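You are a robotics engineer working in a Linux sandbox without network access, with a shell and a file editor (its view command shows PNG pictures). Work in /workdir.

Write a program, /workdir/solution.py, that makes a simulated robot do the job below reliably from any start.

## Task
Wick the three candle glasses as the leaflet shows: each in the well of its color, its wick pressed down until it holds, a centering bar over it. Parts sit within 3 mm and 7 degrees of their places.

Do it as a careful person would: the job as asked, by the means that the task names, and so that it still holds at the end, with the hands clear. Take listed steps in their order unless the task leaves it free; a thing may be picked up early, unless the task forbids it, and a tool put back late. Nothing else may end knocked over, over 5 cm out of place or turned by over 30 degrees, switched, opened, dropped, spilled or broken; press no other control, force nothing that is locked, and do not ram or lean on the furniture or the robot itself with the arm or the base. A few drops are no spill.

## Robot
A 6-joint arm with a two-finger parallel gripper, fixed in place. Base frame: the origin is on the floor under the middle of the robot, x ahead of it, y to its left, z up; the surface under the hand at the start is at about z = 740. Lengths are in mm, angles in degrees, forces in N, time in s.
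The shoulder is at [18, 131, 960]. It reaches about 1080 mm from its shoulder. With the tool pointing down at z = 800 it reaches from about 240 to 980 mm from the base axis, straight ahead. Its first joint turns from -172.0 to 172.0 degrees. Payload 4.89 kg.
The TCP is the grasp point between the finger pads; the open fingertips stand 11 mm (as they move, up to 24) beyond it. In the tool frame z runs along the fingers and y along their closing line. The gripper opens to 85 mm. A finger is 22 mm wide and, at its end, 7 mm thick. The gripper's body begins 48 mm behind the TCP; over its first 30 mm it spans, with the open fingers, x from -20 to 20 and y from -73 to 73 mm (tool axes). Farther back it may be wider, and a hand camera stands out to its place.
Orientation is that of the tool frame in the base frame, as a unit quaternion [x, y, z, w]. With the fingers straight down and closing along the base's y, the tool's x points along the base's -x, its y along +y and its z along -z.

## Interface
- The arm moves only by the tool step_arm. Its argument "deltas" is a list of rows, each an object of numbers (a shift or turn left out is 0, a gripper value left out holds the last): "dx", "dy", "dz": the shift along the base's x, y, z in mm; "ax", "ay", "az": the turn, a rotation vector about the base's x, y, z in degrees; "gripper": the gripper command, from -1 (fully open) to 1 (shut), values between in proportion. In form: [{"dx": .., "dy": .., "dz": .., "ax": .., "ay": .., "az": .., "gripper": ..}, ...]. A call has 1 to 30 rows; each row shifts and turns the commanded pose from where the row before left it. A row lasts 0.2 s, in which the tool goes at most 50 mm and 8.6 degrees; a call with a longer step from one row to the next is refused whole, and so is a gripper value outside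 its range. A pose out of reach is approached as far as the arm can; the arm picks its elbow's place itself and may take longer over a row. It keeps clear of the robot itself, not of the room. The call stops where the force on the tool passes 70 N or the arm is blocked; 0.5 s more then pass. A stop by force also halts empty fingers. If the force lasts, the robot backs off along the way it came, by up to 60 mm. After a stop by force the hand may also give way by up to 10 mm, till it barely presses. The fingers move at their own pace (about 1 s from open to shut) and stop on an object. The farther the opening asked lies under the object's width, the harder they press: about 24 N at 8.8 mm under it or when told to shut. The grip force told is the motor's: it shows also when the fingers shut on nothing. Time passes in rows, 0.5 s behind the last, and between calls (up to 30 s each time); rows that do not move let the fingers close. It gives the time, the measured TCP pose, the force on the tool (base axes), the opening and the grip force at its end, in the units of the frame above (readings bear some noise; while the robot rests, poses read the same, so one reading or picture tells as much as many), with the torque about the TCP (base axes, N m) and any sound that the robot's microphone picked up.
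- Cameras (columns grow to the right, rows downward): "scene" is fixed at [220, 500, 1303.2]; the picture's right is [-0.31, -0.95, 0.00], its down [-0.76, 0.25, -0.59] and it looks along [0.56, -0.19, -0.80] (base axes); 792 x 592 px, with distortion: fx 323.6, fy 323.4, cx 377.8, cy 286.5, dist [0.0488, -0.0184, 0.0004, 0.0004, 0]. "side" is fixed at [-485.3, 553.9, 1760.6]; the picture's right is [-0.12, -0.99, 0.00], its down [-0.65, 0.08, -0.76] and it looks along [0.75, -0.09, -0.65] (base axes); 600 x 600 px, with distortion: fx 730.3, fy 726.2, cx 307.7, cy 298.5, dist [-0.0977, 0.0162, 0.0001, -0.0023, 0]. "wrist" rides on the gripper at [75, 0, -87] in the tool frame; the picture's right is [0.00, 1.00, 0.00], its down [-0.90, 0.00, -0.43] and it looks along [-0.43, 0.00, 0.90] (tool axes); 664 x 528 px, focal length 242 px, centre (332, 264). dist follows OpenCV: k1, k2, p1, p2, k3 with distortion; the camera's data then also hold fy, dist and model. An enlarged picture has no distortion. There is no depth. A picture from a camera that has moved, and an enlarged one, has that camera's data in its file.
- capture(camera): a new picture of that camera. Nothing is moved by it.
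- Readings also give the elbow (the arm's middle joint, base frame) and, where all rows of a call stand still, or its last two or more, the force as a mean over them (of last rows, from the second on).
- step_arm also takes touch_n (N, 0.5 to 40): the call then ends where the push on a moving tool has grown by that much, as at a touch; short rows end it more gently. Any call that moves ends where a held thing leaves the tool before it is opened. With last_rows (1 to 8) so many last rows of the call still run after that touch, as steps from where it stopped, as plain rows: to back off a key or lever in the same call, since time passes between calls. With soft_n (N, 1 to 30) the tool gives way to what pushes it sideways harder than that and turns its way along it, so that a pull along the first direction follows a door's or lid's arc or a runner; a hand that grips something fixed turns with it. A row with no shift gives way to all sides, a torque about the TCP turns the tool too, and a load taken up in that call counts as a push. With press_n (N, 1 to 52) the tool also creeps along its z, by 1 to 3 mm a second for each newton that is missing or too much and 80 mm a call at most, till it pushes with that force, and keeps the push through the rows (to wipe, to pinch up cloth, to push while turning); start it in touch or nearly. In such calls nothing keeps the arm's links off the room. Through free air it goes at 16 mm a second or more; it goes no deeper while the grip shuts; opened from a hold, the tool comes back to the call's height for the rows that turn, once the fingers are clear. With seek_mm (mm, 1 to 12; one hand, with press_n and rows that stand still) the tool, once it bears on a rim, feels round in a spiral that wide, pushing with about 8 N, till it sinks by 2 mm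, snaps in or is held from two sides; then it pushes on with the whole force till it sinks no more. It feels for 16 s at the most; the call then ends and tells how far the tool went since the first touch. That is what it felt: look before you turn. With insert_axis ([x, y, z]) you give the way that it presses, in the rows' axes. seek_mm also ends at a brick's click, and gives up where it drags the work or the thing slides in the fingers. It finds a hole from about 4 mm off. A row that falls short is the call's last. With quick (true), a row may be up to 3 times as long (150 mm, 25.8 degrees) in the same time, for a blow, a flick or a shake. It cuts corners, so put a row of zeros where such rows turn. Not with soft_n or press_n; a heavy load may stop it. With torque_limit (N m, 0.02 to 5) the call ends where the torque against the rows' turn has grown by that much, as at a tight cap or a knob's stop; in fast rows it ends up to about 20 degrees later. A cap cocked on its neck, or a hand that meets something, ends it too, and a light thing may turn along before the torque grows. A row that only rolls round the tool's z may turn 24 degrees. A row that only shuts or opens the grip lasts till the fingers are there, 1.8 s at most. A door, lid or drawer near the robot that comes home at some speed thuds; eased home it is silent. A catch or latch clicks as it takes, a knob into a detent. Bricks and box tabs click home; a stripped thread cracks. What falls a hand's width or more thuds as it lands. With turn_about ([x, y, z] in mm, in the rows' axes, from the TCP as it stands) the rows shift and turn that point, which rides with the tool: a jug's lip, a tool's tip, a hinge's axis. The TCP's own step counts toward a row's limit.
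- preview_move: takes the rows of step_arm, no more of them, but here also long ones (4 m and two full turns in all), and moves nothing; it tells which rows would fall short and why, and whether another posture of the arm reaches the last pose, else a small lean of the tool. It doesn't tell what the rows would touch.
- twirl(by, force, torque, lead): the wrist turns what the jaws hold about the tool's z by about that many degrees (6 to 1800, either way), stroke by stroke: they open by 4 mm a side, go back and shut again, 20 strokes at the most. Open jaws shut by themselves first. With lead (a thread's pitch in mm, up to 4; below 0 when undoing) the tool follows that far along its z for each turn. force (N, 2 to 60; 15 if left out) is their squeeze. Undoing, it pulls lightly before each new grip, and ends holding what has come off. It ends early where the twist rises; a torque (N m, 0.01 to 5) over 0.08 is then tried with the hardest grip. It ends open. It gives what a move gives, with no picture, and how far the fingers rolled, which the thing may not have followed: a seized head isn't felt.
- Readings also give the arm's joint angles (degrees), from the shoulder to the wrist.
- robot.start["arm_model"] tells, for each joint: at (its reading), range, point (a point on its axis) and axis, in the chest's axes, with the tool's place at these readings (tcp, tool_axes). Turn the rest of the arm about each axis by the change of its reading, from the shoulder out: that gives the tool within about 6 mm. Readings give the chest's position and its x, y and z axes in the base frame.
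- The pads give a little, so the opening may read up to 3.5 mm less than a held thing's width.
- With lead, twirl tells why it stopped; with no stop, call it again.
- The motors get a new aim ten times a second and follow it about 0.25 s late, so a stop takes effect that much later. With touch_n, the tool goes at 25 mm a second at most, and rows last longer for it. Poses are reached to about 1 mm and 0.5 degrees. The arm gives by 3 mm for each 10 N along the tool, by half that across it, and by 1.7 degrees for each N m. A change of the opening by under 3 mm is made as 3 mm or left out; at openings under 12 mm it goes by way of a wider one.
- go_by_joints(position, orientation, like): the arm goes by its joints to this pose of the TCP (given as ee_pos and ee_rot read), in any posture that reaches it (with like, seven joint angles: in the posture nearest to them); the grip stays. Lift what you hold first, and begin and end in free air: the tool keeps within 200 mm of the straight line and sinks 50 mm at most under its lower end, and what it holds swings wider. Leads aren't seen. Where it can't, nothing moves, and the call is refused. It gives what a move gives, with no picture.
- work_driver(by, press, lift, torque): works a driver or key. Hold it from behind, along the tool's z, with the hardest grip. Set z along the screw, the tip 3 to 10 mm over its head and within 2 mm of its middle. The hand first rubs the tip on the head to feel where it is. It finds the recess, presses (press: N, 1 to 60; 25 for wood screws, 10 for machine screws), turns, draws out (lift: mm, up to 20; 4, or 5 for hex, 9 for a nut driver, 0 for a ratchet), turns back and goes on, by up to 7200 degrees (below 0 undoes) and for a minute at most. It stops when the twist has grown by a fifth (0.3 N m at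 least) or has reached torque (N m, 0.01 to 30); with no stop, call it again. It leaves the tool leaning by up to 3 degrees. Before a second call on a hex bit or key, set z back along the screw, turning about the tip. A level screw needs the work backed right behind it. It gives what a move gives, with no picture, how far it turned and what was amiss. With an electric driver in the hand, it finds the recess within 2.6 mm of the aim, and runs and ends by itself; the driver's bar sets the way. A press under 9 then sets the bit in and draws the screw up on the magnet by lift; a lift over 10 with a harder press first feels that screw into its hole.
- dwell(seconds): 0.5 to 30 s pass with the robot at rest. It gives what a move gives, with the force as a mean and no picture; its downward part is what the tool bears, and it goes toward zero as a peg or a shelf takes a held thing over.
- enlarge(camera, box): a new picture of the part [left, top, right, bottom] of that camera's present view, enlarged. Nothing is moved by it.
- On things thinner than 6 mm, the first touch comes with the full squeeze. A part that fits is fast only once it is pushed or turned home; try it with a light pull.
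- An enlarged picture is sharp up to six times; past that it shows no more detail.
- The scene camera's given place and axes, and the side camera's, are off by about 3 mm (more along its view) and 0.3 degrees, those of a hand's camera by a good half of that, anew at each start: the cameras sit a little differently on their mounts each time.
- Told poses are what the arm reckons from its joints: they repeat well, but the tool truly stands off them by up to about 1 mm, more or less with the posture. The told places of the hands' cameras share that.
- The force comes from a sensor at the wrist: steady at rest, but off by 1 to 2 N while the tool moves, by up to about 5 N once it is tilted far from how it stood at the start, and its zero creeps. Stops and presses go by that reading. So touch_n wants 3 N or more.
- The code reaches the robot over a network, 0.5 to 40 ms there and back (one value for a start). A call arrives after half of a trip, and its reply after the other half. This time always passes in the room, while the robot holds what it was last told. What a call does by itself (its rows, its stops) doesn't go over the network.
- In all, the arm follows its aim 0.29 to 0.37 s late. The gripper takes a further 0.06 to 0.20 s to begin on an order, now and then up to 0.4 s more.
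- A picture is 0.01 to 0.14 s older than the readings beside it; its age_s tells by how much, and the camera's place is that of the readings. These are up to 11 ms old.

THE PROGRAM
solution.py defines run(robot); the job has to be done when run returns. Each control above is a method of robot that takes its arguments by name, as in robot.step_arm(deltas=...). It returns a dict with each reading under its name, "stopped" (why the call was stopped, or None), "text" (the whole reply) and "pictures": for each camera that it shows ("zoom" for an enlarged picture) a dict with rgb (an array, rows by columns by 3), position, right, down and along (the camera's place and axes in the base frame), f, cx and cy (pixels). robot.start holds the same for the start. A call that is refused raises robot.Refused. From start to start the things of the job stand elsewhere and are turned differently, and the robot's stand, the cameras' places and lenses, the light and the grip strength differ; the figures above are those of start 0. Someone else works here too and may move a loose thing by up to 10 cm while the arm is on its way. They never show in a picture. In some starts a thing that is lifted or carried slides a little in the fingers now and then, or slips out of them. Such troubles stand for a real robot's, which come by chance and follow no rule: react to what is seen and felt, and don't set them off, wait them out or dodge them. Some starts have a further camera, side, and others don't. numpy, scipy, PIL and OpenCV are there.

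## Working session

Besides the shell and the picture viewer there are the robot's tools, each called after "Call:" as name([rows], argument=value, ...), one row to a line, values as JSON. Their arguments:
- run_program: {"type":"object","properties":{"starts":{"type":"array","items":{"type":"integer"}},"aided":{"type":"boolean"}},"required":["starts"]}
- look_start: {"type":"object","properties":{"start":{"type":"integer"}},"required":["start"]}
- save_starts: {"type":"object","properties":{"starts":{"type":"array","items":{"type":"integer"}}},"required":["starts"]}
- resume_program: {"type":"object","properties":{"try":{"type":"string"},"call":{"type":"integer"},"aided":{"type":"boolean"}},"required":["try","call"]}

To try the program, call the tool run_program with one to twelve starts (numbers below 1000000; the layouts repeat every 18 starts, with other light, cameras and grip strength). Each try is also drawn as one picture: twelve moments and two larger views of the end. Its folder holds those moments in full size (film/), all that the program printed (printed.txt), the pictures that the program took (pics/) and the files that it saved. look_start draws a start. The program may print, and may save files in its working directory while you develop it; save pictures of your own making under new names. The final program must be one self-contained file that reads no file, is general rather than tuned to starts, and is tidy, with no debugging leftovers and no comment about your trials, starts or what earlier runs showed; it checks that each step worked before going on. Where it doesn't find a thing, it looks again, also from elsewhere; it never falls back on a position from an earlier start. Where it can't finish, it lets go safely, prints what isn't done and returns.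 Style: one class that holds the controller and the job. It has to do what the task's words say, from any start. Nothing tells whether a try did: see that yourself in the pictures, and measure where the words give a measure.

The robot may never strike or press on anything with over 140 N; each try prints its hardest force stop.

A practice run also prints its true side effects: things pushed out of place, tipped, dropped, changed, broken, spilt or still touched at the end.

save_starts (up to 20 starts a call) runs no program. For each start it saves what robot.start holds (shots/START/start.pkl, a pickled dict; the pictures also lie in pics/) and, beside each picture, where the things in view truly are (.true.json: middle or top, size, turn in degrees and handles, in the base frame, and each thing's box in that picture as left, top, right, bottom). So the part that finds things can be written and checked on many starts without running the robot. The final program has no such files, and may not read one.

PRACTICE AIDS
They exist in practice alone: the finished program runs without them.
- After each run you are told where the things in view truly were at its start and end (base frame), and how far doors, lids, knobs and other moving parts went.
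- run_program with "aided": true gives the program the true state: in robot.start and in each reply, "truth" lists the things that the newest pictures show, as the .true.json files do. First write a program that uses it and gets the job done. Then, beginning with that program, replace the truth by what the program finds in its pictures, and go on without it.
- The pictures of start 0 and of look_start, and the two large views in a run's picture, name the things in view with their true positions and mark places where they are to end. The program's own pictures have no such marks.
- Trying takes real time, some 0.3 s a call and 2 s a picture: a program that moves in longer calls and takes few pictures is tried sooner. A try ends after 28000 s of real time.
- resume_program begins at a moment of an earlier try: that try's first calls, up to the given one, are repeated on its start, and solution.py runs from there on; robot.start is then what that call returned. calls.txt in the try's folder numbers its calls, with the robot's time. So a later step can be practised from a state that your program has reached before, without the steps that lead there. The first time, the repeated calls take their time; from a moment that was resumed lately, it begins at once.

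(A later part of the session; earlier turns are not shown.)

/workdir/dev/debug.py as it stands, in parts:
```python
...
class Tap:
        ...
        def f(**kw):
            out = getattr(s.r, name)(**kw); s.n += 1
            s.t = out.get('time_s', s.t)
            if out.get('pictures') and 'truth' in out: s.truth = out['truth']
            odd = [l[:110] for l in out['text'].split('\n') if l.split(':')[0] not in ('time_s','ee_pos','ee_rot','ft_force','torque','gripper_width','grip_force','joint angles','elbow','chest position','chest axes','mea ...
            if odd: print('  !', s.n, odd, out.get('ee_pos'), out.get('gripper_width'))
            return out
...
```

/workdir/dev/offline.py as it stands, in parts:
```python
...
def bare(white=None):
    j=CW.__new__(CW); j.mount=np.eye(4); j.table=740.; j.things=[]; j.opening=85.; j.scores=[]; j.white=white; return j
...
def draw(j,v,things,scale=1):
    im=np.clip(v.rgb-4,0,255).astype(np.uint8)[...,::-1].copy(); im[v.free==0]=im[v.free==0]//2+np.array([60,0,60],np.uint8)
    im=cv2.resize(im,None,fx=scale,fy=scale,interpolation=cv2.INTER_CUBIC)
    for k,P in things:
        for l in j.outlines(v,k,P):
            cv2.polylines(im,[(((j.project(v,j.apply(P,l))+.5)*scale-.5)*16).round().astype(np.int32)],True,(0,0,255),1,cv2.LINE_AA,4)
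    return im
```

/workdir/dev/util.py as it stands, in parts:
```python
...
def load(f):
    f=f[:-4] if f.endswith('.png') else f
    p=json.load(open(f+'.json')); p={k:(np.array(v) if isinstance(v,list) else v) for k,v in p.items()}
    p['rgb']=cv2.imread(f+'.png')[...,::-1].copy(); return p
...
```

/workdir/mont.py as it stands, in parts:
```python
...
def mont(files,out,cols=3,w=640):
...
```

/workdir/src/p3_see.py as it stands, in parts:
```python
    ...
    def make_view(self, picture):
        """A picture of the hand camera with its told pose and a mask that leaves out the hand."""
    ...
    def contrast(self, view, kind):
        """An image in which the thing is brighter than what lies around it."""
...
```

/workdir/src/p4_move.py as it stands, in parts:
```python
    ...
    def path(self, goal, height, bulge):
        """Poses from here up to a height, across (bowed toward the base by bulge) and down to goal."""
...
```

```bash
cd /workdir && cat src/p4_move.py src/p5_boxes.py src/p9_tail.py dev/debug.py dev/showfit.py dev/offline.py
```

```text
    # ------------------------------------------------------------------ planning

    def plan_grasp(self, thing):
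        """The way to take hold of a thing that is in reach and keeps best clear of the others."""
        centre = thing.pose[:3, 3]
        options = []
        if thing.kind == "bar":
            width, hover = 2 * self.BAR[3], 45
            tip = self.finger_reach(width)
            for yaw in self.heading(thing.pose[:, 0]) + np.array([0, 180]):
                for lean in range(-30, 36, 5):
                    for offset in (0, -12, 12, -24, 24):
                        for opening in (width + 14, width + 7):
                            tool = self.tool_pose((0, 0, 0), yaw, lean)
                            height = 5.5 + 4 * abs(tool[2, 0])
                            tool[:3, 3] = self.apply(thing.pose, (offset, 0, height)) - tip * tool[:3, 2]
                            cost = abs(lean) / 5 + abs(offset) / 12 + (opening < width + 14)
                            options.append((cost, tool, opening))
        else:
            is_wick = thing.kind == "wick"
            width, hover = (self.WICK_WIDTH if is_wick else 2 * self.GLASS_RADIUS), 50
            height = self.WICK_LENGTH - 5 if is_wick else self.GLASS_HEIGHT - 10
            for yaw in range(0, 360, 10):
                for lean in range(-20, 31, 5):
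                    tool = self.tool_pose(centre + (0, 0, height), yaw, lean)
                    options.append((abs(lean) / 5, tool, width + 20))
        best = self.choose(options, (0, 15, 30, hover), self.obstacles(thing))
        if best is None:
            raise RuntimeError(f"the {thing.kind} cannot be reached")
        return SimpleNamespace(tool=best[0], opening=best[1], width=width, hover=hover)

    def plan_placing(self, thing, seat, hover):
        """The tool pose that puts the held thing on its seat."""
        turns = (0, 180) if thing.kind == "bar" else range(0, 360, 10)
        options = [(0, seat @ self.pose(turn=(0, 0, turn)) @ np.linalg.inv(thing.hold),
                    self.opening + 14) for turn in turns]
        beneath = [other for other in self.things if not other.loose and other.kind != "tray"
                   and np.linalg.norm(other.pose[:2, 3] - seat[:2, 3]) < 10]
        best = self.choose(options, (0, 20, 40, max(hover, 50)), self.obstacles(*beneath))
        if best is None:
            raise RuntimeError(f"the {thing.kind} cannot be put in its place")
        return best[0]

    def viewpoint(self, point, distance, yaw=None, lean=0):
        """A tool pose from which the point shows, clear of the fingers, at about that distance."""
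        radial = self.heading(point[:2] - self.base)
        options = []
        for turn in range(-180, 180, 15):
            for tip in range(-30, 46, 5):
                for farther in (0, 60, 120):
                    tool = self.tool_pose((0, 0, 0), (radial if yaw is None else yaw) + turn, tip)
                    tool[:3, 3] = point - tool[:3, :3] @ (
                        self.CAMERA_PLACE + (distance + farther) * np.array([-0.14, 0, 0.99]))
                    cost = abs(turn) / 15 + abs(tip - lean) / 10 + farther / 30
                    options.append((cost, tool, self.FULL_OPENING))
        best = self.choose(options, (0,), self.obstacles(), least=15, ample=25, awkward=0)
        if best is None:
            raise RuntimeError("no free place to look from")
        return best[0]

    def choose(self, options, lifts, obstacles, least=1.0, ample=10, awkward=1):
        """Of (cost, tool pose, opening), the cheapest that is reachable and free at all lifts."""
        best, best_cost = None, np.inf
        for cost, tool, opening in sorted(options, key=lambda option: option[0]):
            if cost >= best_cost:
                break
            arms = [self.posture(self.raised(tool, lift)) for lift in (lifts[0], lifts[-1])]
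            if any(arm.spare < 0 or abs(arm.roll) > 165 for arm in arms):
                continue
            cost += awkward * abs(arms[0].roll) / 120
            if cost >= best_cost:
                continue
            room = min(self.clearance(self.raised(tool, lift), opening, obstacles) for lift in lifts)
            cost += 6 * max(1 - room / ample, 0)
            if room >= least and cost < best_cost:
                best, best_cost = (tool, opening), cost
        return best

    def obstacles(self, *ignored):
        clouds = [self.apply(thing.pose, self.surface(thing.kind)) for thing in self.things
                  if not any(thing is other for other in ignored)]
        return np.vstack(clouds + [np.zeros((1, 3))])

    def clearance(self, tool, opening, obstacles, load=None):
        """The least distance from the hand, the wrist and a load's box to the obstacles."""
        boxes = np.concatenate([self.finger_boxes(opening), self.HAND_BOXES])
        boxes[2:] += [[-4], [4]]
        local = self.apply(np.linalg.inv(tool), obstacles)
        local[:, 1] = abs(local[:, 1])
        if load is not None:
            boxes = np.concatenate([boxes, [load]])
        gaps = np.maximum(boxes[:, :1] - local, local - boxes[:, 1:])
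        room = (np.linalg.norm(np.maximum(gaps, 0), axis=2) + np.minimum(gaps.max(2), 0)).min()
        joints = self.posture(tool).joints
        return min(room, np.linalg.norm(obstacles - joints[:, None], axis=2).min() - 65)

    def read_arm(self, start):
        """Take the arm's link lengths from its model."""
        model = start["arm_model"]
        points = np.array(model["point"]) + start["chest position"]
        axes = np.array(model["axis"])
        self.base, self.shoulder_height = points[0, :2], points[1, 2]
        self.links = [np.linalg.norm(np.cross(points[b] - points[a], axes[1]))
                      for a, b in ((1, 3), (3, 4))]
        self.side_offset = (points[5] - points[0]) @ axes[1]
        self.wrist_offset = abs((points[6] - points[5]) @ axes[5])
        self.tool_length = abs((model["tcp"] - np.array(model["point"][5])) @ axes[6])

    def posture(self, tool):
        """For a tool pose: the first and last joint's angles, the reach to spare, the wrist's joints."""
        along = tool[:3, 2]
        wrist = tool[:3, 3] - self.tool_length * along
        out = wrist[:2] - self.base
        swing = np.arctan2(out[1], out[0]) - np.arcsin(
            self.side_offset / max(np.linalg.norm(out), self.side_offset))
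        side = np.array([-np.sin(swing), np.cos(swing), 0])
        ahead = np.cross(along, side)
        ahead /= np.linalg.norm(ahead)
        bend = wrist - self.wrist_offset * ahead
        forearm = bend - self.side_offset * side
        stretch = np.linalg.norm(forearm - (*self.base, self.shoulder_height))
        roll = np.degrees(np.arctan2(np.cross(ahead, -tool[:3, 0]) @ along, ahead @ -tool[:3, 0]))
        return SimpleNamespace(swing=np.degrees(swing), roll=roll,
                               spare=min(0.988 * sum(self.links) - stretch, stretch - 220),
                               joints=np.array([wrist, bend, forearm]))

    def path(self, goal, height, bulge):
        """Poses from here up to a height, across (bowed toward the base by bulge) and down to goal."""
        start = self.aim
        arms = self.posture(start), self.posture(goal)
        twist = arms[1].swing - arms[0].swing - (arms[1].roll - arms[0].roll)
        rest = self.turn_between(self.pose(turn=(0, 0, twist)) @ start, goal)
        rest = self.pose(turn=(0, 0, -twist))[:3, :3] @ rest
        poses = [self.raised(start, rise)
                 for rise in np.linspace(0, height - start[2, 3], int(height - start[2, 3]) // 30 + 2)]
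        steps = int(max(self.distance(start, goal) / 35, np.hypot(twist, np.linalg.norm(rest)) / 7))
        for share in np.linspace(0, 1, steps + 2)[1:]:
            pose = self.pose(turn=(0, 0, share * twist)) @ self.pose(turn=share * rest) @ start
            place = start[:2, 3] + share * (goal[:2, 3] - start[:2, 3]) - self.base
            place *= 1 - bulge * np.sin(np.pi * share) / np.linalg.norm(place)
            pose[:3, 3] = (*(self.base + place), height)
            poses.append(pose)
        poses += [self.raised(goal, rise)
                  for rise in np.linspace(height - goal[2, 3], 0, int(height - goal[2, 3]) // 30 + 2)]
        for pose in poses[1:-1]:
            for _ in range(30):
                short = -self.posture(pose).spare
                if short <= 3:
                    break
                out = pose[:2, 3] - self.base
                pose[:2, 3] -= out / np.linalg.norm(out) * min(short, 20)
        return poses[1:]

    def travel(self, goal, opening=None):
        """Go to a pose by the lowest way that is clear of everything seen."""
        obstacles, load = self.obstacles(), None
        if self.held:
            points = self.apply(self.held.hold, self.surface(self.held.kind))
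            load = np.array([points.min(0), points.max(0)])
        widest = max(self.opening, opening or 0)
        ends = [self.clearance(pose, widest, obstacles, load) for pose in (self.aim, goal)]
        lowest = max(self.aim[2, 3], goal[2, 3])
        ways = sorted(((rise + bulge / 3, rise, bulge)
                       for rise in range(0, 301, 20) for bulge in (0, 90, 180)))
        for _, rise, bulge in ways:
            poses = self.path(goal, lowest + rise, bulge)
            if all(self.clearance(pose, widest, obstacles, load) >= min(
                    20, *(room - 3 + self.distance(pose, end) / 8
                          for room, end in zip(ends, (self.aim, goal)))) for pose in poses):
                if not self.move(*poses, opening=opening):
                    raise RuntimeError("the arm was stopped on its way")
                return
        raise RuntimeError("no free way for the arm")

    # ------------------------------------------------------------------ moving

    def note(self, reply):
        self.tool = self.pose(reply["ee_pos"], Rotation.from_quat(reply["ee_rot"]).as_matrix())
        self.opening = float(np.clip(reply["gripper_width"], 0, self.FULL_OPENING))
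        self.force = np.array(reply.get("mean force", reply["ft_force"]), float)
        self.heard += [line for line in reply["text"].splitlines() if line.startswith("heard")]

    def move(self, *poses, opening=None, **options):
        """Go through the poses in straight lines and come to rest. False if stopped before."""
        rows = []
        for pose in poses:
            shift, turn = pose[:3, 3] - self.aim[:3, 3], self.turn_between(self.aim, pose)
            count = int(np.ceil(max(np.linalg.norm(shift) / 45, np.linalg.norm(turn) / 8) - 1e-6))
            rows += [dict(zip(("dx", "dy", "dz", "ax", "ay", "az"), map(float, np.r_[shift, turn] / count)))
                     for _ in range(count)]
            self.aim = pose.copy()
        rows += [{"dz": 0.0}, {"dz": 0.0}]
        if opening is not None:
            rows[0]["gripper"] = self.grip_command(opening)
        for first in range(0, len(rows), 30):
            reply = self.robot.step_arm(deltas=rows[first:first + 30], **options)
            self.note(reply)
            if reply["stopped"] or "out of reach" in reply["text"]:
                self.aim = self.tool.copy()
                return False
        return True

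    def settle(self, goal):
        """Go to a pose in free air and take out what the arm misses it by."""
        self.move(goal)
        for _ in range(3):
            miss = goal[:3, 3] - self.tool[:3, 3]
            if np.linalg.norm(miss) < 0.6:
                break
            self.move(self.pose(0.7 * miss) @ self.aim)
        self.aim = goal.copy()

    def push_down(self, goal, step, seated, limit, sound=None):
        """Step down to goal, giving way to side forces, until it bears the seated force there."""
        rest = self.force.copy()
        for _ in range(30):
            push = self.force - rest
            above = self.tool[2, 3] - goal[2, 3]
            if (push[2] > limit or above < -2.5 or (above < 1.5 and push[2] > seated)
                    or (sound and any(sound in line for line in self.heard))):
                break
            aside = 0.1 * push[:2] * (np.linalg.norm(push[:2]) > 1.5)
            self.move(self.pose((*aside, -step)) @ self.aim)
        return push[2]

    def grip_command(self, opening):
        return float(np.clip(1 - 2 * opening / self.FULL_OPENING, -1, 1))

    def grip(self, opening):
        self.note(self.robot.step_arm(deltas=[{"gripper": self.grip_command(opening)}]))

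    @staticmethod
    def finger_reach(opening):
        """How far the fingertips stand beyond the TCP at this opening."""
        return np.sqrt(57 ** 2 - (opening / 2 - 6) ** 2) - 32.7

    def finger_boxes(self, opening):
        """Boxes round one pad, its finger, its links and half of the palm (tool frame, y > 0)."""
        pad, tip = opening / 2, self.finger_reach(opening)
        return np.array([[(-11.5, pad, tip - 38), (11.5, pad + 7.5, tip)],
                         [(-8, pad + 3, tip - 38), (8, pad + 15, tip - 4)],
                         [(-20, pad + 1, -60), (20, pad + 31, tip - 36)],
                         [(-20, 0, -78), (20, 73, -48)]])


def run(robot):
    CandleWicker(robot).run()


import pickle, traceback, time
np.set_printoptions(precision=1, suppress=True, linewidth=200)
class Tap:
    def __init__(s, r): s.r = r; s.start = r.start; s.Refused = r.Refused; s.n = 0; s.truth = r.start.get('truth'); s.t = 0
    def __getattr__(s, name):
        def f(**kw):
            out = getattr(s.r, name)(**kw); s.n += 1
            s.t = out.get('time_s', s.t)
            if out.get('pictures') and 'truth' in out: s.truth = out['truth']
            odd = [l[:110] for l in out['text'].split('\n') if l.split(':')[0] not in ('time_s','ee_pos','ee_rot','ft_force','torque','gripper_width','grip_force','joint angles','elbow','chest position','chest axes','mean force') and not l.startswith('joints allow') and 'as was asked' not in l] if name not in ('capture','enlarge') else []
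            if odd: print('  !', s.n, odd, out.get('ee_pos'), out.get('gripper_width'))
            return out
        return f
class Dbg(CandleWicker):
    def __init__(s, r):
        s.log = []; super().__init__(r)
    def near(s, kind, pose):
        T = [t for t in (s.robot.truth or []) if kind in t['name'] and not (kind == 'wick' and t['name'] != 'candle wick')]
        if not T: return ''
        h = {'bar': 7, 'wick': 55.5, 'stand': 9}.get(kind, 33); c = s.apply(pose, (0, 0, h))
        t = min(T, key=lambda t: np.linalg.norm(c - t['centre']))
        return 'est-true %s tilt %s yaw %s' % (c - t['centre'], t['tilt'], t['yaw'])
    def fit(s, views, kind, pose, vary, spreads, *a, **k):
        out, q = super().fit(views, kind, pose, vary, spreads, *a, **k)
        s.log.append(dict(n=s.robot.n, kind=kind, start=pose, out=out, q=q, tool=s.tool, opening=s.opening, mount=s.mount, table=s.table, white=s.white, truth=s.robot.truth, nv=len(views), dof=len(spreads)))
        if views[0].lens[0, 0] > 250:
            print(' ', s.robot.n, 'fit', kind, len(spreads), 'q %.2f' % q, out[:3, 3], 'moved', out[:3, 3] - pose[:3, 3], 'tilt %.1f' % np.degrees(np.arccos(min(out[2, 2], 1))), s.near(kind, out))
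        return out, q
    def check_hold(s, *a, **k):
        out = super().check_hold(*a, **k)
        if s.held and s.held.kind == 'wick': print(' ', s.robot.n, 'wick hold', s.near('wick', s.tool @ s.held.hold), 'w', s.opening)
        return out
    def calibrate(s):
        super().calibrate(); print('mount', s.mount[:3, 3], 'table %.2f' % s.table, list(s.wells))
    def plan_grasp(s, thing, *a, **k):
        g = super().plan_grasp(thing, *a, **k)
        if g: print(s.robot.n, 't', s.robot.t, 'GRASP', thing.kind, thing.pose[:3, 3], 'lean %.0f roll %.0f open %.0f room %.0f' % (np.degrees(np.arccos(min(1, -g.tool[2, 2]))), s.posture(g.tool).roll, g.opening, s.clearance(g.tool, g.opening, s.obstacles(thing))))
        return g
    def push_down(s, goal, *a, **k):
        n = s.robot.n; out = super().push_down(goal, *a, **k); print(' ', s.robot.n, 'pushed', out, 'off', s.tool[:3, 3] - goal[:3, 3], 'F', s.force, 'steps', s.robot.n - n); return out
def run(robot):
    import contextlib, io
    buf = io.StringIO(); t0 = time.process_time()
    with contextlib.redirect_stdout(buf):
        j = Dbg(Tap(robot))
        try: j.run()
        except Exception: print(traceback.format_exc()[-900:])
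    pickle.dump(j.log, open('log.pkl', 'wb')); open('log.txt', 'w').write(buf.getvalue())
    print('cpu %.0f' % (time.process_time() - t0), buf.getvalue().strip().split('\n')[-1][:150])
import sys; sys.path.insert(0,'/workdir/dev')
from offline import *
from util import load
from mont import mont
def entries(run,ns=None):
    for e in pickle.load(open(f'/workdir/runs/{run}/log.pkl','rb')):
        if e['nv']!=1 or (ns and e['n'] not in ns): continue
        f=glob.glob(f"/workdir/runs/{run}/pics/{e['n']:03d}_*.png")
        if not f: continue
        j=bare(e['white']); j.mount=e['mount']; j.table=e['table']; j.tool=e['tool']; j.opening=e['opening']
        yield e,j,j.make_view(load(f[0]))
if __name__=='__main__':
    ims=[]
    for e,j,v in entries(sys.argv[1],[int(a) for a in sys.argv[2:]]):
        ims.append(draw(j,v,[(e['kind'],e['out'])]))
        ims.append(cv2.cvtColor(np.clip(j.contrast(v,e['kind'])*200+50,0,255).astype(np.uint8),cv2.COLOR_GRAY2BGR))
    mont(ims,'/workdir/m.png',4,480)
import sys; sys.path.insert(0,'/workdir/dev'); sys.path.insert(0,'/workdir')
import glob,pickle,time,json
import numpy as np,cv2
np.set_printoptions(precision=2,suppress=True,linewidth=160)
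def build():
    src=''.join(open(f).read() for f in sorted(glob.glob('/workdir/src/p*.py')))
    ns={}; exec(compile(src,'sol','exec'),ns); return ns['CandleWicker'],ns
CW,ns=build()
from types import SimpleNamespace as NS
MOUNT=CW.pose((75,0,-87),np.array([[0,1,0],[-0.9028,0,-0.43],[-0.43,0,0.9028]]).T)
def bare(white=None):
    j=CW.__new__(CW); j.mount=np.eye(4); j.table=740.; j.things=[]; j.opening=85.; j.scores=[]; j.white=white; return j
def view_of(j,p,opening=85):
    j.opening=opening
    j.tool=CW.pose(p['position'],np.c_[p['right'],p['down'],p['along']])@np.linalg.inv(MOUNT); return j.make_view(p)
def draw(j,v,things,scale=1):
    im=np.clip(v.rgb-4,0,255).astype(np.uint8)[...,::-1].copy(); im[v.free==0]=im[v.free==0]//2+np.array([60,0,60],np.uint8)
    im=cv2.resize(im,None,fx=scale,fy=scale,interpolation=cv2.INTER_CUBIC)
    for k,P in things:
        for l in j.outlines(v,k,P):
            cv2.polylines(im,[(((j.project(v,j.apply(P,l))+.5)*scale-.5)*16).round().astype(np.int32)],True,(0,0,255),1,cv2.LINE_AA,4)
    return im
```

```bash
cd /workdir && ls runs/008_start0 | head -20; ls runs/008_start0/pics | head -150 | tr '\n' ' '; echo; head -50 runs/008_start0/calls.txt; cat dev/util.py mont.py; cat runs/008_start0/log.txt
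```

```text
calls.txt
film
film.png
log.pkl
pics
printed.txt
solution.py
000_scene.json 000_scene.png 000_side.json 000_side.png 000_wrist.json 000_wrist.png 003_wrist.json 003_wrist.png 006_wrist.json 006_wrist.png 008_wrist.json 008_wrist.png 010_wrist.json 010_wrist.png 013_zoom.json 013_zoom.png 015_zoom.json 015_zoom.png 018_zoom.json 018_zoom.png 020_zoom.json 020_zoom.png 023_zoom.json 023_zoom.png 027_wrist.json 027_wrist.png 029_wrist.json 029_wrist.png 032_wrist.json 032_wrist.png 035_wrist.json 035_wrist.png 037_zoom.json 037_zoom.png 047_zoom.json 047_zoom.png 049_zoom.json 049_zoom.png 069_wrist.json 069_wrist.png 071_zoom.json 071_zoom.png 082_zoom.json 082_zoom.png 084_zoom.json 084_zoom.png 102_wrist.json 102_wrist.png 104_zoom.json 104_zoom.png 113_zoom.json 113_zoom.png 116_zoom.json 116_zoom.png 134_wrist.json 134_wrist.png 136_zoom.json 136_zoom.png 143_zoom.json 143_zoom.png 145_zoom.json 145_zoom.png 166_wrist.json 166_wrist.png 168_zoom.json 168_zoom.png 178_zoom.json 178_zoom.png 180_zoom.json 180_zoom.png 195_wrist.json 195_wrist.png 198_zoom.json 198_zoom.png 204_zoom.json 204_zoom.png 206_zoom.json 206_zoom.png 225_wrist.json 225_wrist.png 227_zoom.json 227_zoom.png 235_zoom.json 235_zoom.png 238_zoom.json 238_zoom.png 256_wrist.json 256_wrist.png 258_zoom.json 258_zoom.png 264_zoom.json 264_zoom.png 266_zoom.json 266_zoom.png 281_wrist.json 281_wrist.png 284_zoom.json 284_zoom.png 291_zoom.json 291_zoom.png 293_zoom.json 293_zoom.png 
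1 1.5 s step_arm
2 4.1 s step_arm
3 4.2 s capture
4 7.5 s step_arm
5 7.5 s capture
6 10.0 s step_arm
7 10.0 s capture
8 12.5 s step_arm
9 12.5 s capture
10 22.7 s step_arm
11 22.7 s enlarge
12 26.4 s step_arm
13 26.4 s enlarge
14 29.8 s step_arm
15 29.8 s enlarge
16 33.1 s step_arm
17 33.1 s enlarge
18 37.1 s step_arm
19 37.1 s enlarge
20 44.3 s step_arm
21 45.3 s step_arm
22 45.3 s capture
23 47.8 s step_arm
24 47.8 s capture
25 50.3 s step_arm
26 50.4 s capture
27 60.1 s step_arm
28 60.1 s capture
29 63.7 s step_arm
30 63.7 s enlarge
31 65.0 s step_arm
32 67.6 s step_arm
33 68.6 s step_arm
34 69.8 s step_arm
35 71.1 s step_arm
36 73.5 s step_arm
37 74.8 s step_arm
38 74.8 s enlarge
39 77.6 s step_arm
40 77.6 s enlarge
41 78.9 s step_arm
42 80.2 s step_arm
43 81.4 s step_arm
44 82.6 s step_arm
45 83.9 s step_arm
46 85.1 s step_arm
47 86.4 s step_arm
48 87.6 s step_arm
49 88.8 s step_arm
50 90.1 s step_arm
import numpy as np, cv2, json
np.set_printoptions(precision=2,suppress=True,linewidth=160)
def load(f):
    f=f[:-4] if f.endswith('.png') else f
    p=json.load(open(f+'.json')); p={k:(np.array(v) if isinstance(v,list) else v) for k,v in p.items()}
    p['rgb']=cv2.imread(f+'.png')[...,::-1].copy(); return p
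def proj(p,P):
    d=np.asarray(P,float)-p['position']; z=d@p['along']; x=d@p['right']/z; y=d@p['down']/z
    if 'dist' in p:
        k1,k2,p1,p2,k3=p['dist']; r=x*x+y*y; g=1+k1*r+k2*r*r+k3*r**3
        x,y=x*g+2*p1*x*y+p2*(r+2*x*x),y*g+p1*(r+2*y*y)+2*p2*x*y
    return np.stack([p['cx']+p['f']*x,p['cy']+p.get('fy',p['f'])*y],-1)
def ray(p,uv):
    uv=np.asarray(uv,float)
    return ((uv[...,0:1]-p['cx'])*p['right']+(uv[...,1:2]-p['cy'])*p['down'])/p['f']+p['along']
def hit(p,uv,z):
    d=ray(p,uv); return p['position']+d*((z-p['position'][2])/d[...,2:3])
def rect(p,c,yaw,z,w,h,res):
    a=np.radians(yaw); ex=np.array([np.cos(a),np.sin(a),0]); ey=np.array([np.sin(a),-np.cos(a),0])
    U,V=np.meshgrid(np.arange(-w/2,w/2,res),np.arange(-h/2,h/2,res))
    P=np.array([c[0],c[1],z])+U[...,None]*ex+V[...,None]*ey
    uv=(proj(p,P)-0.5).astype(np.float32)
    return cv2.remap(p['rgb'],uv[...,0],uv[...,1],cv2.INTER_LINEAR)
def save(f,rgb): cv2.imwrite(f,rgb[...,::-1])
import sys,cv2,numpy as np
def mont(files,out,cols=3,w=640):
    ims=[]
    for f in files:
        im=cv2.imread(f) if isinstance(f,str) else f
        im=cv2.resize(im,(w,int(w*im.shape[0]/im.shape[1])),interpolation=cv2.INTER_AREA if im.shape[1]>w else cv2.INTER_CUBIC)
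        if isinstance(f,str): cv2.putText(im,f.split('/')[-1][:-4],(3,14),0,0.5,(255,0,255),1)
        ims.append(im)
    h=max(i.shape[0] for i in ims)
    ims=[np.pad(i,((0,h-i.shape[0]),(0,0),(0,0))) for i in ims]
    while len(ims)%cols: ims.append(np.zeros_like(ims[0]))
    cv2.imwrite(out,np.vstack([np.hstack(ims[i:i+cols]) for i in range(0,len(ims),cols)]))
if __name__=='__main__':
    mont(sys.argv[4:],sys.argv[1],int(sys.argv[2]),int(sys.argv[3]))cat: runs/008_start0/log.txt: No such file or directory
```

```bash
cd /workdir && cat > dev/showfit.py <<'E'
import sys; sys.path.insert(0,'/workdir/dev'); sys.path.insert(0,'/workdir')
from offline import *
from util import load
from mont import mont
def picmap(run):
    calls=[l.split() for l in open(f'/workdir/runs/{run}/calls.txt')]
    ns=[int(c[0]) for c in calls if c[3] in('capture','enlarge')]
    fs=[f for f in sorted(glob.glob(f'/workdir/runs/{run}/pics/*.png'),key=lambda f:int(f.split('/')[-1].split('_')[0])) if not f.split('/')[-1].startswith('000')]
    return dict(zip(ns,fs))
def entries(run,ns=None):
    pm=picmap(run)
    for e in pickle.load(open(f'/workdir/runs/{run}/log.pkl','rb')):
        if e['nv']!=1 or (ns and e['n'] not in ns) or e['n'] not in pm: continue
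        j=bare(e['white']); j.mount=e['mount']; j.table=e['table']; j.tool=e['tool']; j.opening=e['opening']
        yield e,j,j.make_view(load(pm[e['n']]))
if __name__=='__main__':
    ims=[]
    for e,j,v in entries(sys.argv[1],[int(a) for a in sys.argv[2:]]):
        ims.append(draw(j,v,[(e['kind'],e['out'])]))
        ims.append(cv2.cvtColor(np.clip(j.contrast(v,e['kind'])*200+50,0,255).astype(np.uint8),cv2.COLOR_GRAY2BGR))
    mont(ims,'/workdir/m.png',4,480)
E
rm -f m.png; python3 dev/showfit.py 008_start0 38 40 96 232 257 230 && ls m.png; cat runs/008_start0/printed.txt | head -80
```

```text
m.png
  19 fit tray 10 q 1.00 [586.7 586.5 738.9] moved [-0.8  0.5 -1.1] tilt 0.0 
mount [-0.8 -0.6 -2.1] table 738.86 ['yellow', 'green', 'blue']
28 t 60.1 GRASP yellow [328.6 714.9 738.9] lean 0 roll -1 open 74 room 48
  30 fit yellow 3 q 0.92 [328.5 714.9 738.9] moved [-0.  -0.1  0. ] tilt 0.0 est-true [-0.5 -1.1 -1.1] tilt 0 yaw 140.0
  38 fit yellow 4 q 1.00 [329.3 715.7 762.4] moved [ 0.9  0.9 -1.1] tilt 0.6 est-true [ 0.1 -0.6 -2.6] tilt 0 yaw 140.0
  40 fit yellow 4 q 0.61 [515.2 656.  767.9] moved [-0.6 -0.6 -1.3] tilt 3.1 est-true [ 0.5  0.2 -3.1] tilt 1 yaw 122.0
  51 pushed 7.960000000000001 off [ 0.7  0.4 -1.8] F [ 1.  -0.3  6.9] steps 10
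56 t 98.0 GRASP green [610.8 670.6 738.9] lean 0 roll 2 open 74 room 25
  58 fit green 3 q 0.92 [610.9 670.8 738.9] moved [0.1 0.2 0. ] tilt 0.0 est-true [-0.1 -1.2 -1.1] tilt 0 yaw -148.0
  67 fit green 4 q 1.00 [611.8 671.6 763. ] moved [ 0.8  0.3 -0.9] tilt 0.6 est-true [-0.4  0.4 -2. ] tilt 0 yaw -148.0
  69 fit green 4 q 0.62 [587.7 586.  768.6] moved [ 1.3 -0.  -0.2] tilt 1.2 est-true [ 0.   0.1 -2.4] tilt 1 yaw 173.0
  79 pushed 6.23 off [ 0.3  0.  -0.8] F [-1.6 -0.6  5.6] steps 9
84 t 136.4 GRASP blue [545.2 776.5 738.9] lean 5 roll -0 open 74 room 40
  86 fit blue 3 q 0.79 [545.9 777.1 738.9] moved [0.6 0.6 0. ] tilt 0.0 est-true [-0.1  0.1 -1.1] tilt 0 yaw -178.0
  94 fit blue 4 q 0.91 [546.9 777.7 762.5] moved [ 0.4  0.1 -1.1] tilt 0.9 est-true [-0.4  0.3 -2.5] tilt 0 yaw -178.0
  96 fit blue 4 q 0.61 [658.8 516.4 768.1] moved [ 1.5  0.1 -0.8] tilt 0.1 est-true [ 1.8  0.4 -2.9] tilt 1 yaw 139.0
  107 pushed 11.100000000000001 off [6.1 0.8 0.7] F [ 9.5  1.1 10.3] steps 10
112 t 175.3 GRASP wick [777.3 408.2 744.9] lean 0 roll 0 open 23 room 14
  114 fit stand 3 q 0.97 [794.6 350.7 738.9] moved [-0.3 -0.1  0. ] tilt 0.0 est-true [-0.4 -0.3 -1.1] tilt 0 yaw -73.0
  120 wick hold est-true [-0.1  0.5 -1.8] tilt 0 yaw -73.0 w 3.1
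  122 wick hold est-true [-0.3  0.2 -1.9] tilt 0 yaw -45.0 w 3.1
  ! 135 ['heard: snap'] [517.2, 658.2, 855.5] 3.1
  135 pushed 6.039999999999999 off [0.6 0.7 2.7] F [-2.4 -1.4 11.8] steps 7
140 t 214.1 GRASP wick [795.4 350.9 744.9] lean 0 roll -4 open 23 room 14
  142 fit stand 3 q 0.98 [794.9 350.7 738.9] moved [-0.6 -0.1  0. ] tilt 0.0 est-true [-0.1 -0.3 -1.1] tilt 0 yaw -73.0
  151 wick hold est-true [ 0.   0.1 -0.9] tilt 0 yaw -73.0 w 3.1
  153 wick hold est-true [-0.2  0.6 -1.3] tilt 0 yaw -55.0 w 3.1
  ! 162 ['heard: snap'] [587.1, 587.2, 856.7] 3.1
  162 pushed 10.22 off [0.1 0.7 3.7] F [-2.5 -2.2 11.8] steps 6
167 t 251.0 GRASP wick [813.  293.6 744.9] lean 0 roll 2 open 23 room 70
  169 fit stand 3 q 0.99 [794.9 350.6 738.9] moved [-0.5 -0.4  0. ] tilt 0.0 est-true [-0.1 -0.4 -1.1] tilt 0 yaw -73.0
  175 wick hold est-true [-0.5  0.5 -1.1] tilt 0 yaw -73.0 w 3.1
  177 wick hold est-true [-0.2  0.8 -1.1] tilt 0 yaw -54.0 w 3.1
  ! 189 ['heard: snap'] [657.7, 516.1, 857.4] 2.9
  189 pushed 11.43 off [0.1 0.7 4.3] F [-1.1  0.1 11.9] steps 6
194 t 287.1 GRASP bar [531.5 289.5 738.9] lean 0 roll 69 open 32 room 119
  196 fit bar 3 q 1.00 [531.  289.  738.9] moved [-0.5 -0.5  0. ] tilt 0.0 est-true [-0.   0.  -1.1] tilt 0 yaw -51.0
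  203 fit bar 4 q 1.00 [530.9 288.7 763.9] moved [-0.1 -0.4 -0.2] tilt 0.3 est-true [-0.1 -0.4 -1.1] tilt 0 yaw -52.0
  206 fit bar 4 q 0.98 [514.1 656.4 871.9] moved [-0.5 -0.8  0.3] tilt 0.1 est-true [-0.9 -0.6 -1.1] tilt 0 yaw 135.0
  217 pushed 5.49 off [-0.  -0.2  0.2] F [-0.8 -0.7  6.2] steps 6
222 t 333.6 GRASP bar [927.6 460.5 738.9] lean 20 roll 8 open 32 room 37
  224 fit bar 3 q 1.00 [927.3 460.1 738.9] moved [-0.3 -0.4  0. ] tilt 0.0 est-true [ 0.3  0.1 -1.1] tilt 0 yaw -167.0
  230 fit bar 4 q 1.00 [927.5 459.7 763.2] moved [ 0.1 -0.3 -0.2] tilt 0.0 est-true [ 0.5 -0.3 -1.8] tilt 0 yaw -167.0
  232 fit bar 4 q 0.76 [576.9 594.2 884.2] moved [-10.1   7.8  11.8] tilt 4.8 est-true [-9.7  6.8 10.1] tilt 0 yaw 135.0
  241 pushed 8.22 off [ 0.2  0.6 55. ] F [ 1.4 -1.9  8.8] steps 4
246 t 368.0 GRASP bar [420.9 625.1 738.9] lean 0 roll 81 open 32 room 15
  248 fit bar 3 q 1.00 [420.2 624.7 738.9] moved [-0.7 -0.4  0. ] tilt 0.0 est-true [-0.8 -0.3 -1.1] tilt 0 yaw -30.0
  255 fit bar 4 q 1.00 [419.9 623.7 763.5] moved [-0.2 -0.4  0.1] tilt 0.1 est-true [-0.1 -0.3 -1.5] tilt 0 yaw -30.0
  257 fit bar 4 q 0.92 [656.2 516.6 874.3] moved [-0.9  1.1  2.1] tilt 0.9 est-true [-1.7  0.5  1.3] tilt 0 yaw -45.0
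  263 pushed 8.729999999999999 off [ 0.9 -1.2 29.9] F [ 1.1 -3.  10. ] steps 4
```

View /workdir/m.png

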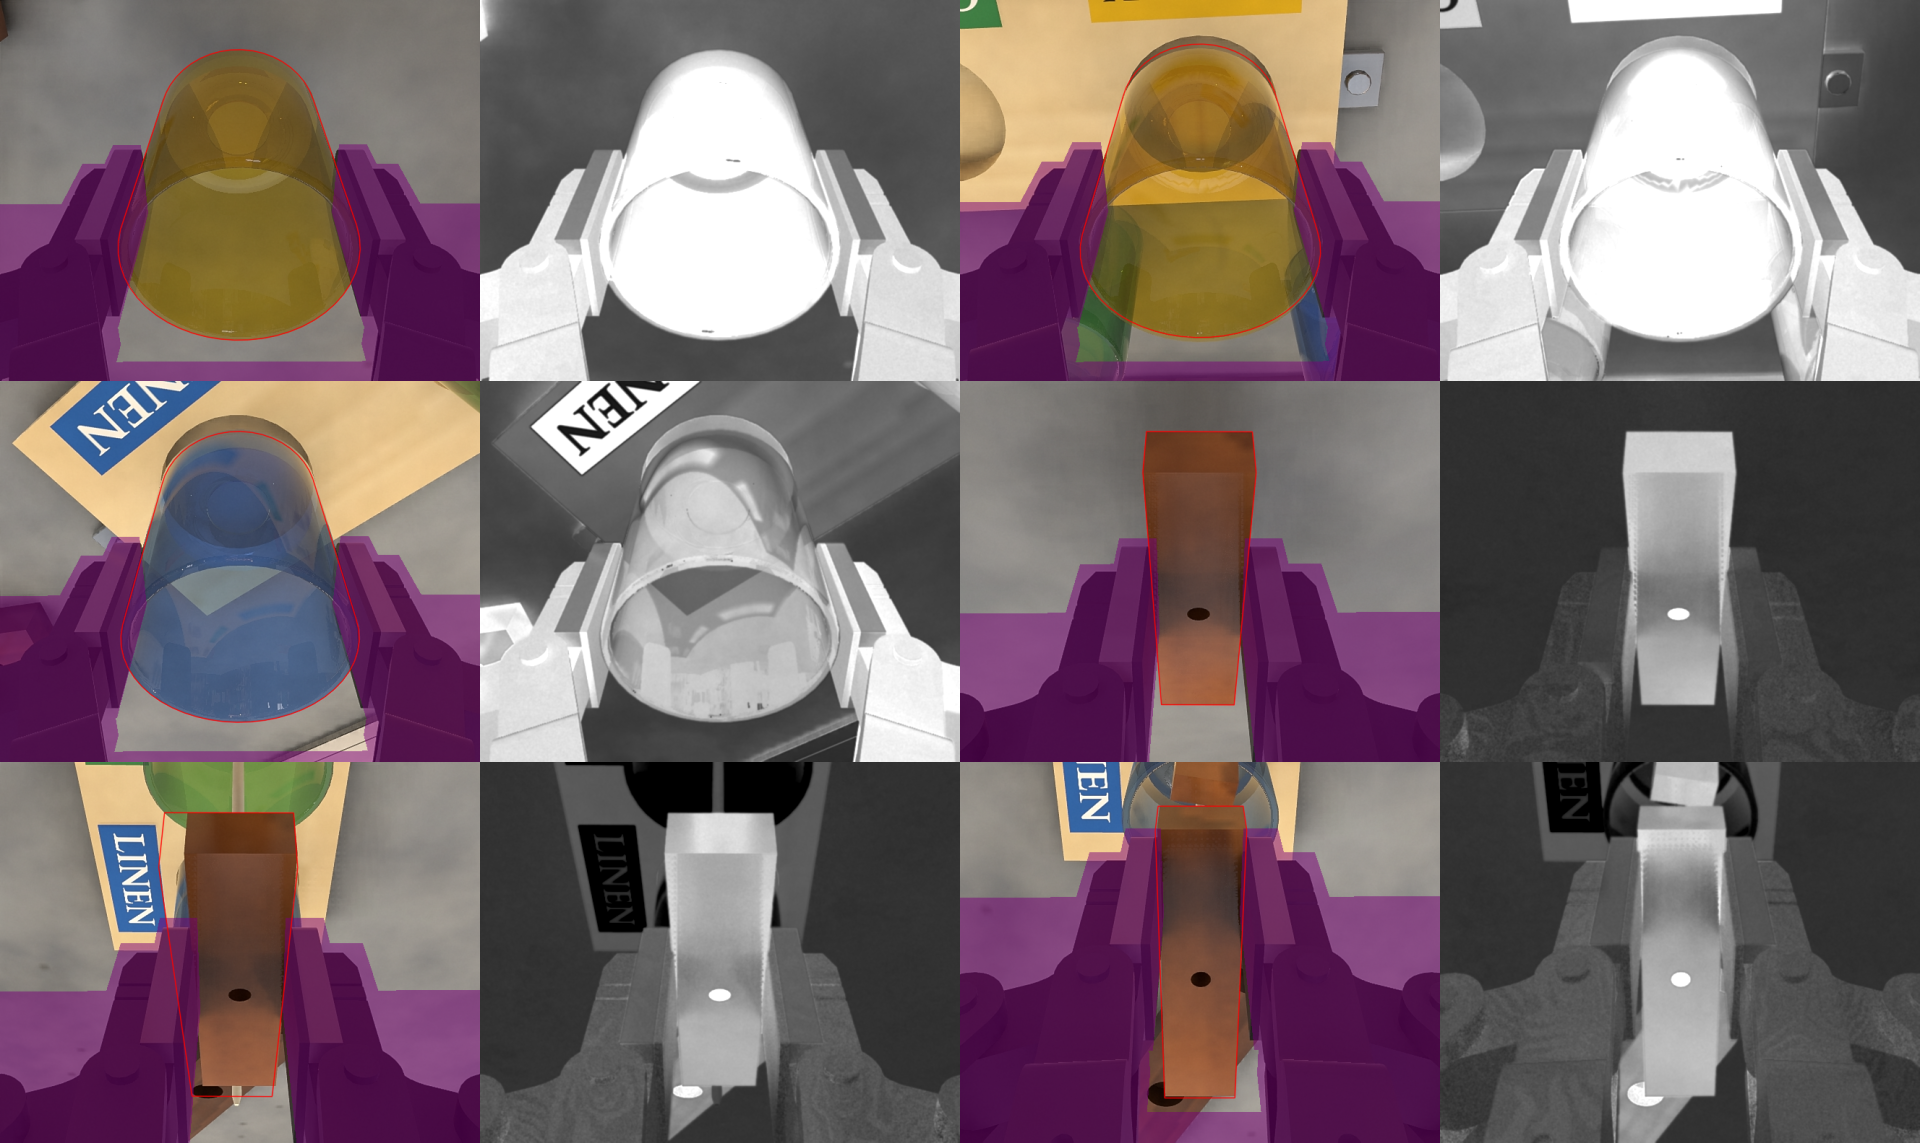

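```bash
cd /workdir && rm -f m.png && P=runs/008_start0/pics && python3 mont.py m.png 3 660 $P/049_zoom.png $P/084_zoom.png $P/143_zoom.png $P/145_zoom.png $P/238_zoom.png $P/136_zoom.png && cat $P/049_zoom.json && python3 -c "
import cv2;print(cv2.imread('$P/049_zoom.png').shape, cv2.imread('$P/143_zoom.png').shape)"
```

```text
{"position": [460.0, 606.4, 913.4], "right": [-0.6705, 0.7419, -0.0021], "down": [0.6707, 0.6072, 0.426], "along": [0.3173, 0.2842, -0.9047], "f": 655.9, "cx": 327.9, "cy": 135.4, "age_s": 0.034}(528, 664, 3) (528, 664, 3)
```

View /workdir/m.png

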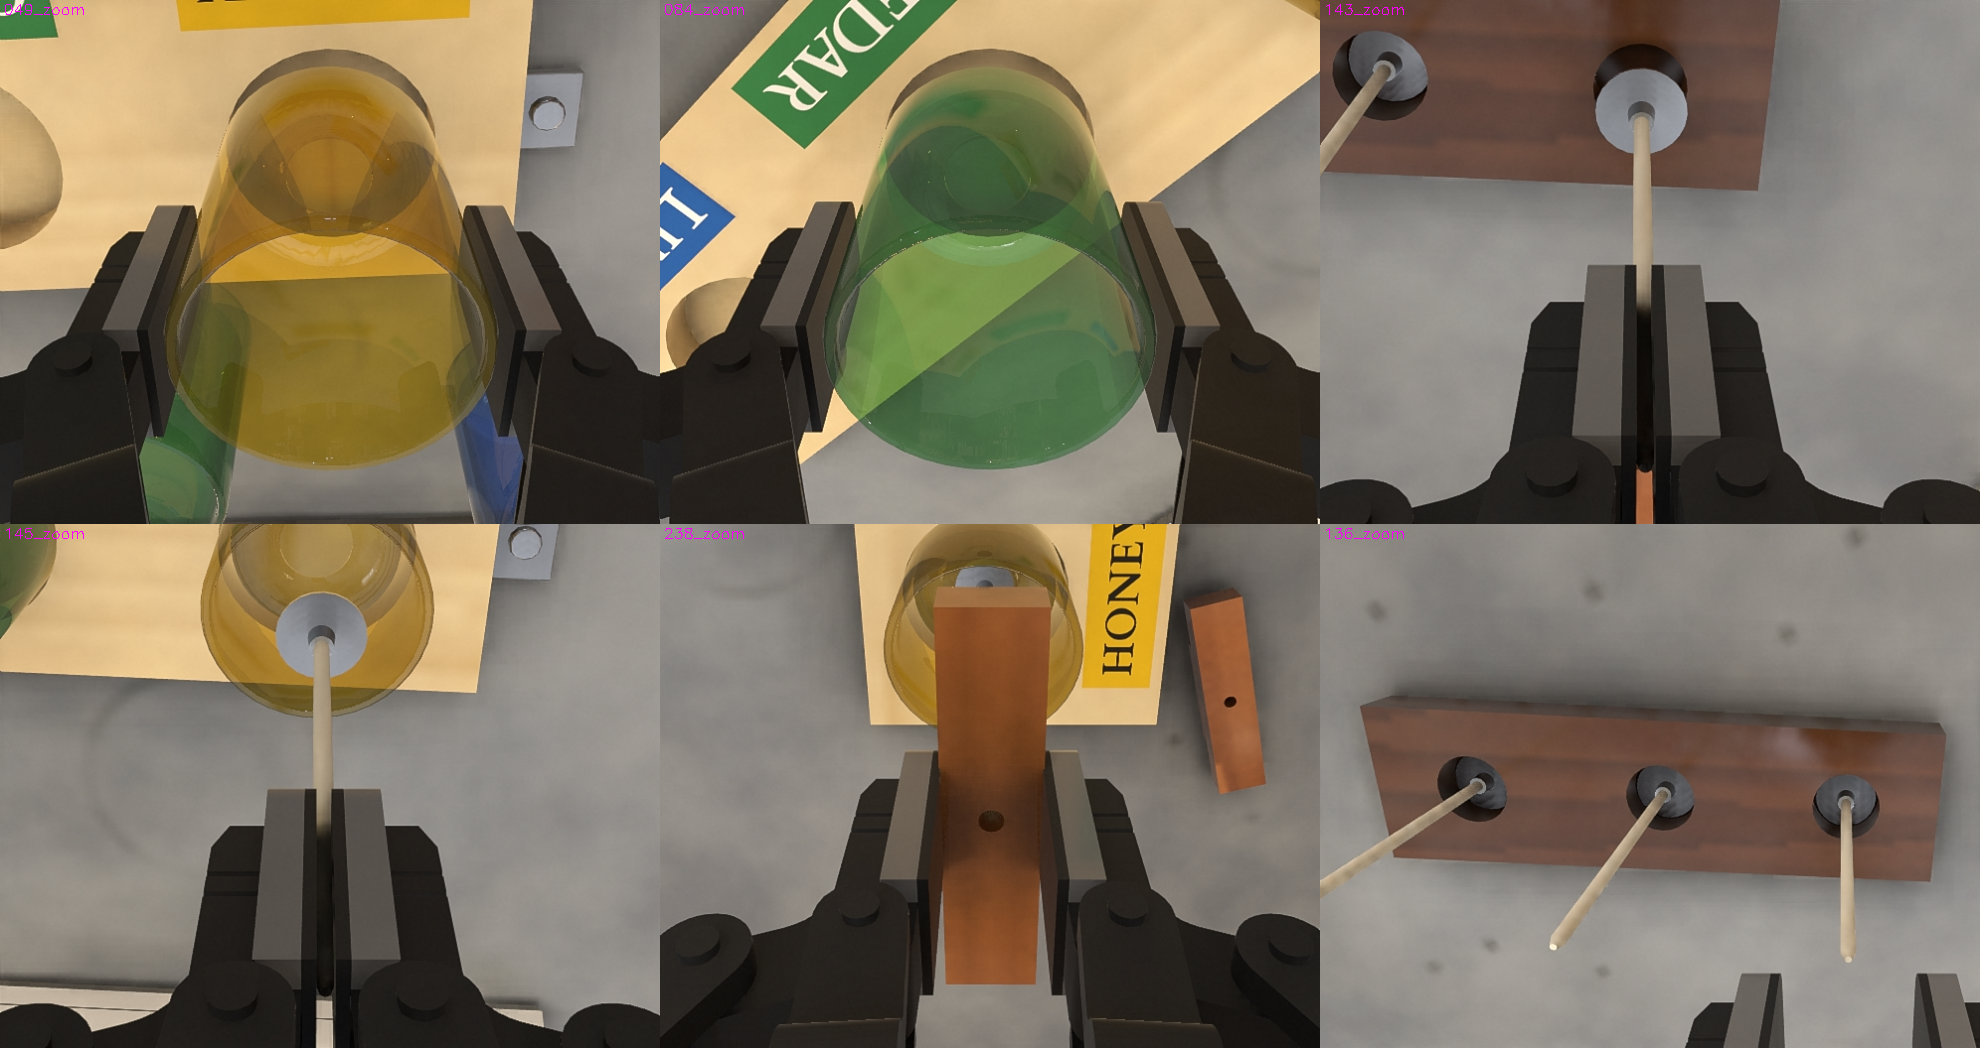

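```bash
cd /workdir && python3 - <<'E'
import json,pickle
s=pickle.load(open('shots/0/start.pkl','rb'))
print(s.keys())
import glob
f=glob.glob('shots/0/**/*wrist*.true.json',recursive=True)[0]; print(open(f).read()[:1800])
E
python3 - <<'E'
import re
p='/workdir/dev/debug.py'; s=open(p).read()
s=s.replace("""            if out.get('pictures') and 'truth' in out: s.truth = out['truth']
""","""            if out.get('pictures') and 'truth' in out: s.truth = out['truth']; s.watch()
""")
s=s.replace("""class Dbg(""","""    def watch(s):
        last = s.__dict__.setdefault('last', {t['name']: t for t in s.start.get('truth') or []})
        for t in s.truth:
            o = last.get(t['name'])
            if o and (np.linalg.norm(np.subtract(t['centre'], o['centre'])) > 1.8 or abs(t['tilt'] - o['tilt']) > 2):
                print('    T', s.n, t['name'], o['centre'], '->', t['centre'], 'tilt', t['tilt'], 'yaw', o['yaw'], t['yaw'])
            last[t['name']] = t
class Dbg(""")
open(p,'w').write(s)
E
```

```text
dict_keys(['stopped', 'text', 'time_s', 'ee_pos', 'ee_rot', 'ft_force', 'torque', 'gripper_width', 'grip_force', 'joint angles', 'elbow', 'chest position', 'chest axes', 'pictures', 'arm_model'])
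{"time_s": 0.0, "things": [{"name": "yellow candle glass", "centre": [329.0, 716.0, 773.0], "size": [54.0, 54.0, 66.0], "yaw": 140.0, "tilt": 0, "foot_top_z": [740.0, 806.0], "box": [623, 78, 664, 125]}, {"name": "green candle glass", "centre": [611.0, 672.0, 773.0], "size": [54.0, 54.0, 66.0], "yaw": -148.0, "tilt": 0, "foot_top_z": [740.0, 806.0], "box": [524, 265, 585, 308]}, {"name": "blue candle glass", "centre": [546.0, 777.0, 773.0], "size": [54.0, 54.0, 66.0], "yaw": -178.0, "tilt": 0, "foot_top_z": [740.0, 806.0], "box": [594, 231, 664, 275]}, {"name": "centering bar", "centre": [421.0, 625.0, 747.0], "size": [80.0, 18.0, 14.0], "yaw": -30.0, "tilt": 0, "foot_top_z": [740.0, 754.0], "box": [531, 144, 587, 198]}, {"name": "centering bar", "centre": [531.0, 289.0, 747.0], "size": [80.0, 18.0, 14.0], "yaw": -51.0, "tilt": 0, "foot_top_z": [740.0, 754.0], "box": [322, 220, 364, 256]}, {"name": "centering bar", "centre": [927.0, 460.0, 747.0], "size": [80.0, 18.0, 14.0], "yaw": -167.0, "tilt": 0, "foot_top_z": [740.0, 754.0], "box": [403, 377, 414, 403]}, {"name": "candle wick", "centre": [777.0, 408.0, 801.0], "size": [20.0, 20.0, 111.0], "yaw": -73.0, "tilt": 0, "foot_top_z": [746.0, 857.0], "box": [391, 344, 409, 388]}, {"name": "candle wick", "centre": [795.0, 351.0, 801.0], "size": [20.0, 20.0, 111.0], "yaw": -73.0, "tilt": 0, "foot_top_z": [746.0, 857.0], "box": [364, 350, 376, 395]}, {"name": "candle wick", "centre": [813.0, 294.0, 801.0], "size": [20.0, 20.0, 111.0], "yaw": -73.0, "tilt": 0, "foot_top_z": [746.0, 857.0], "box": [338, 356, 346, 401]}]}
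```

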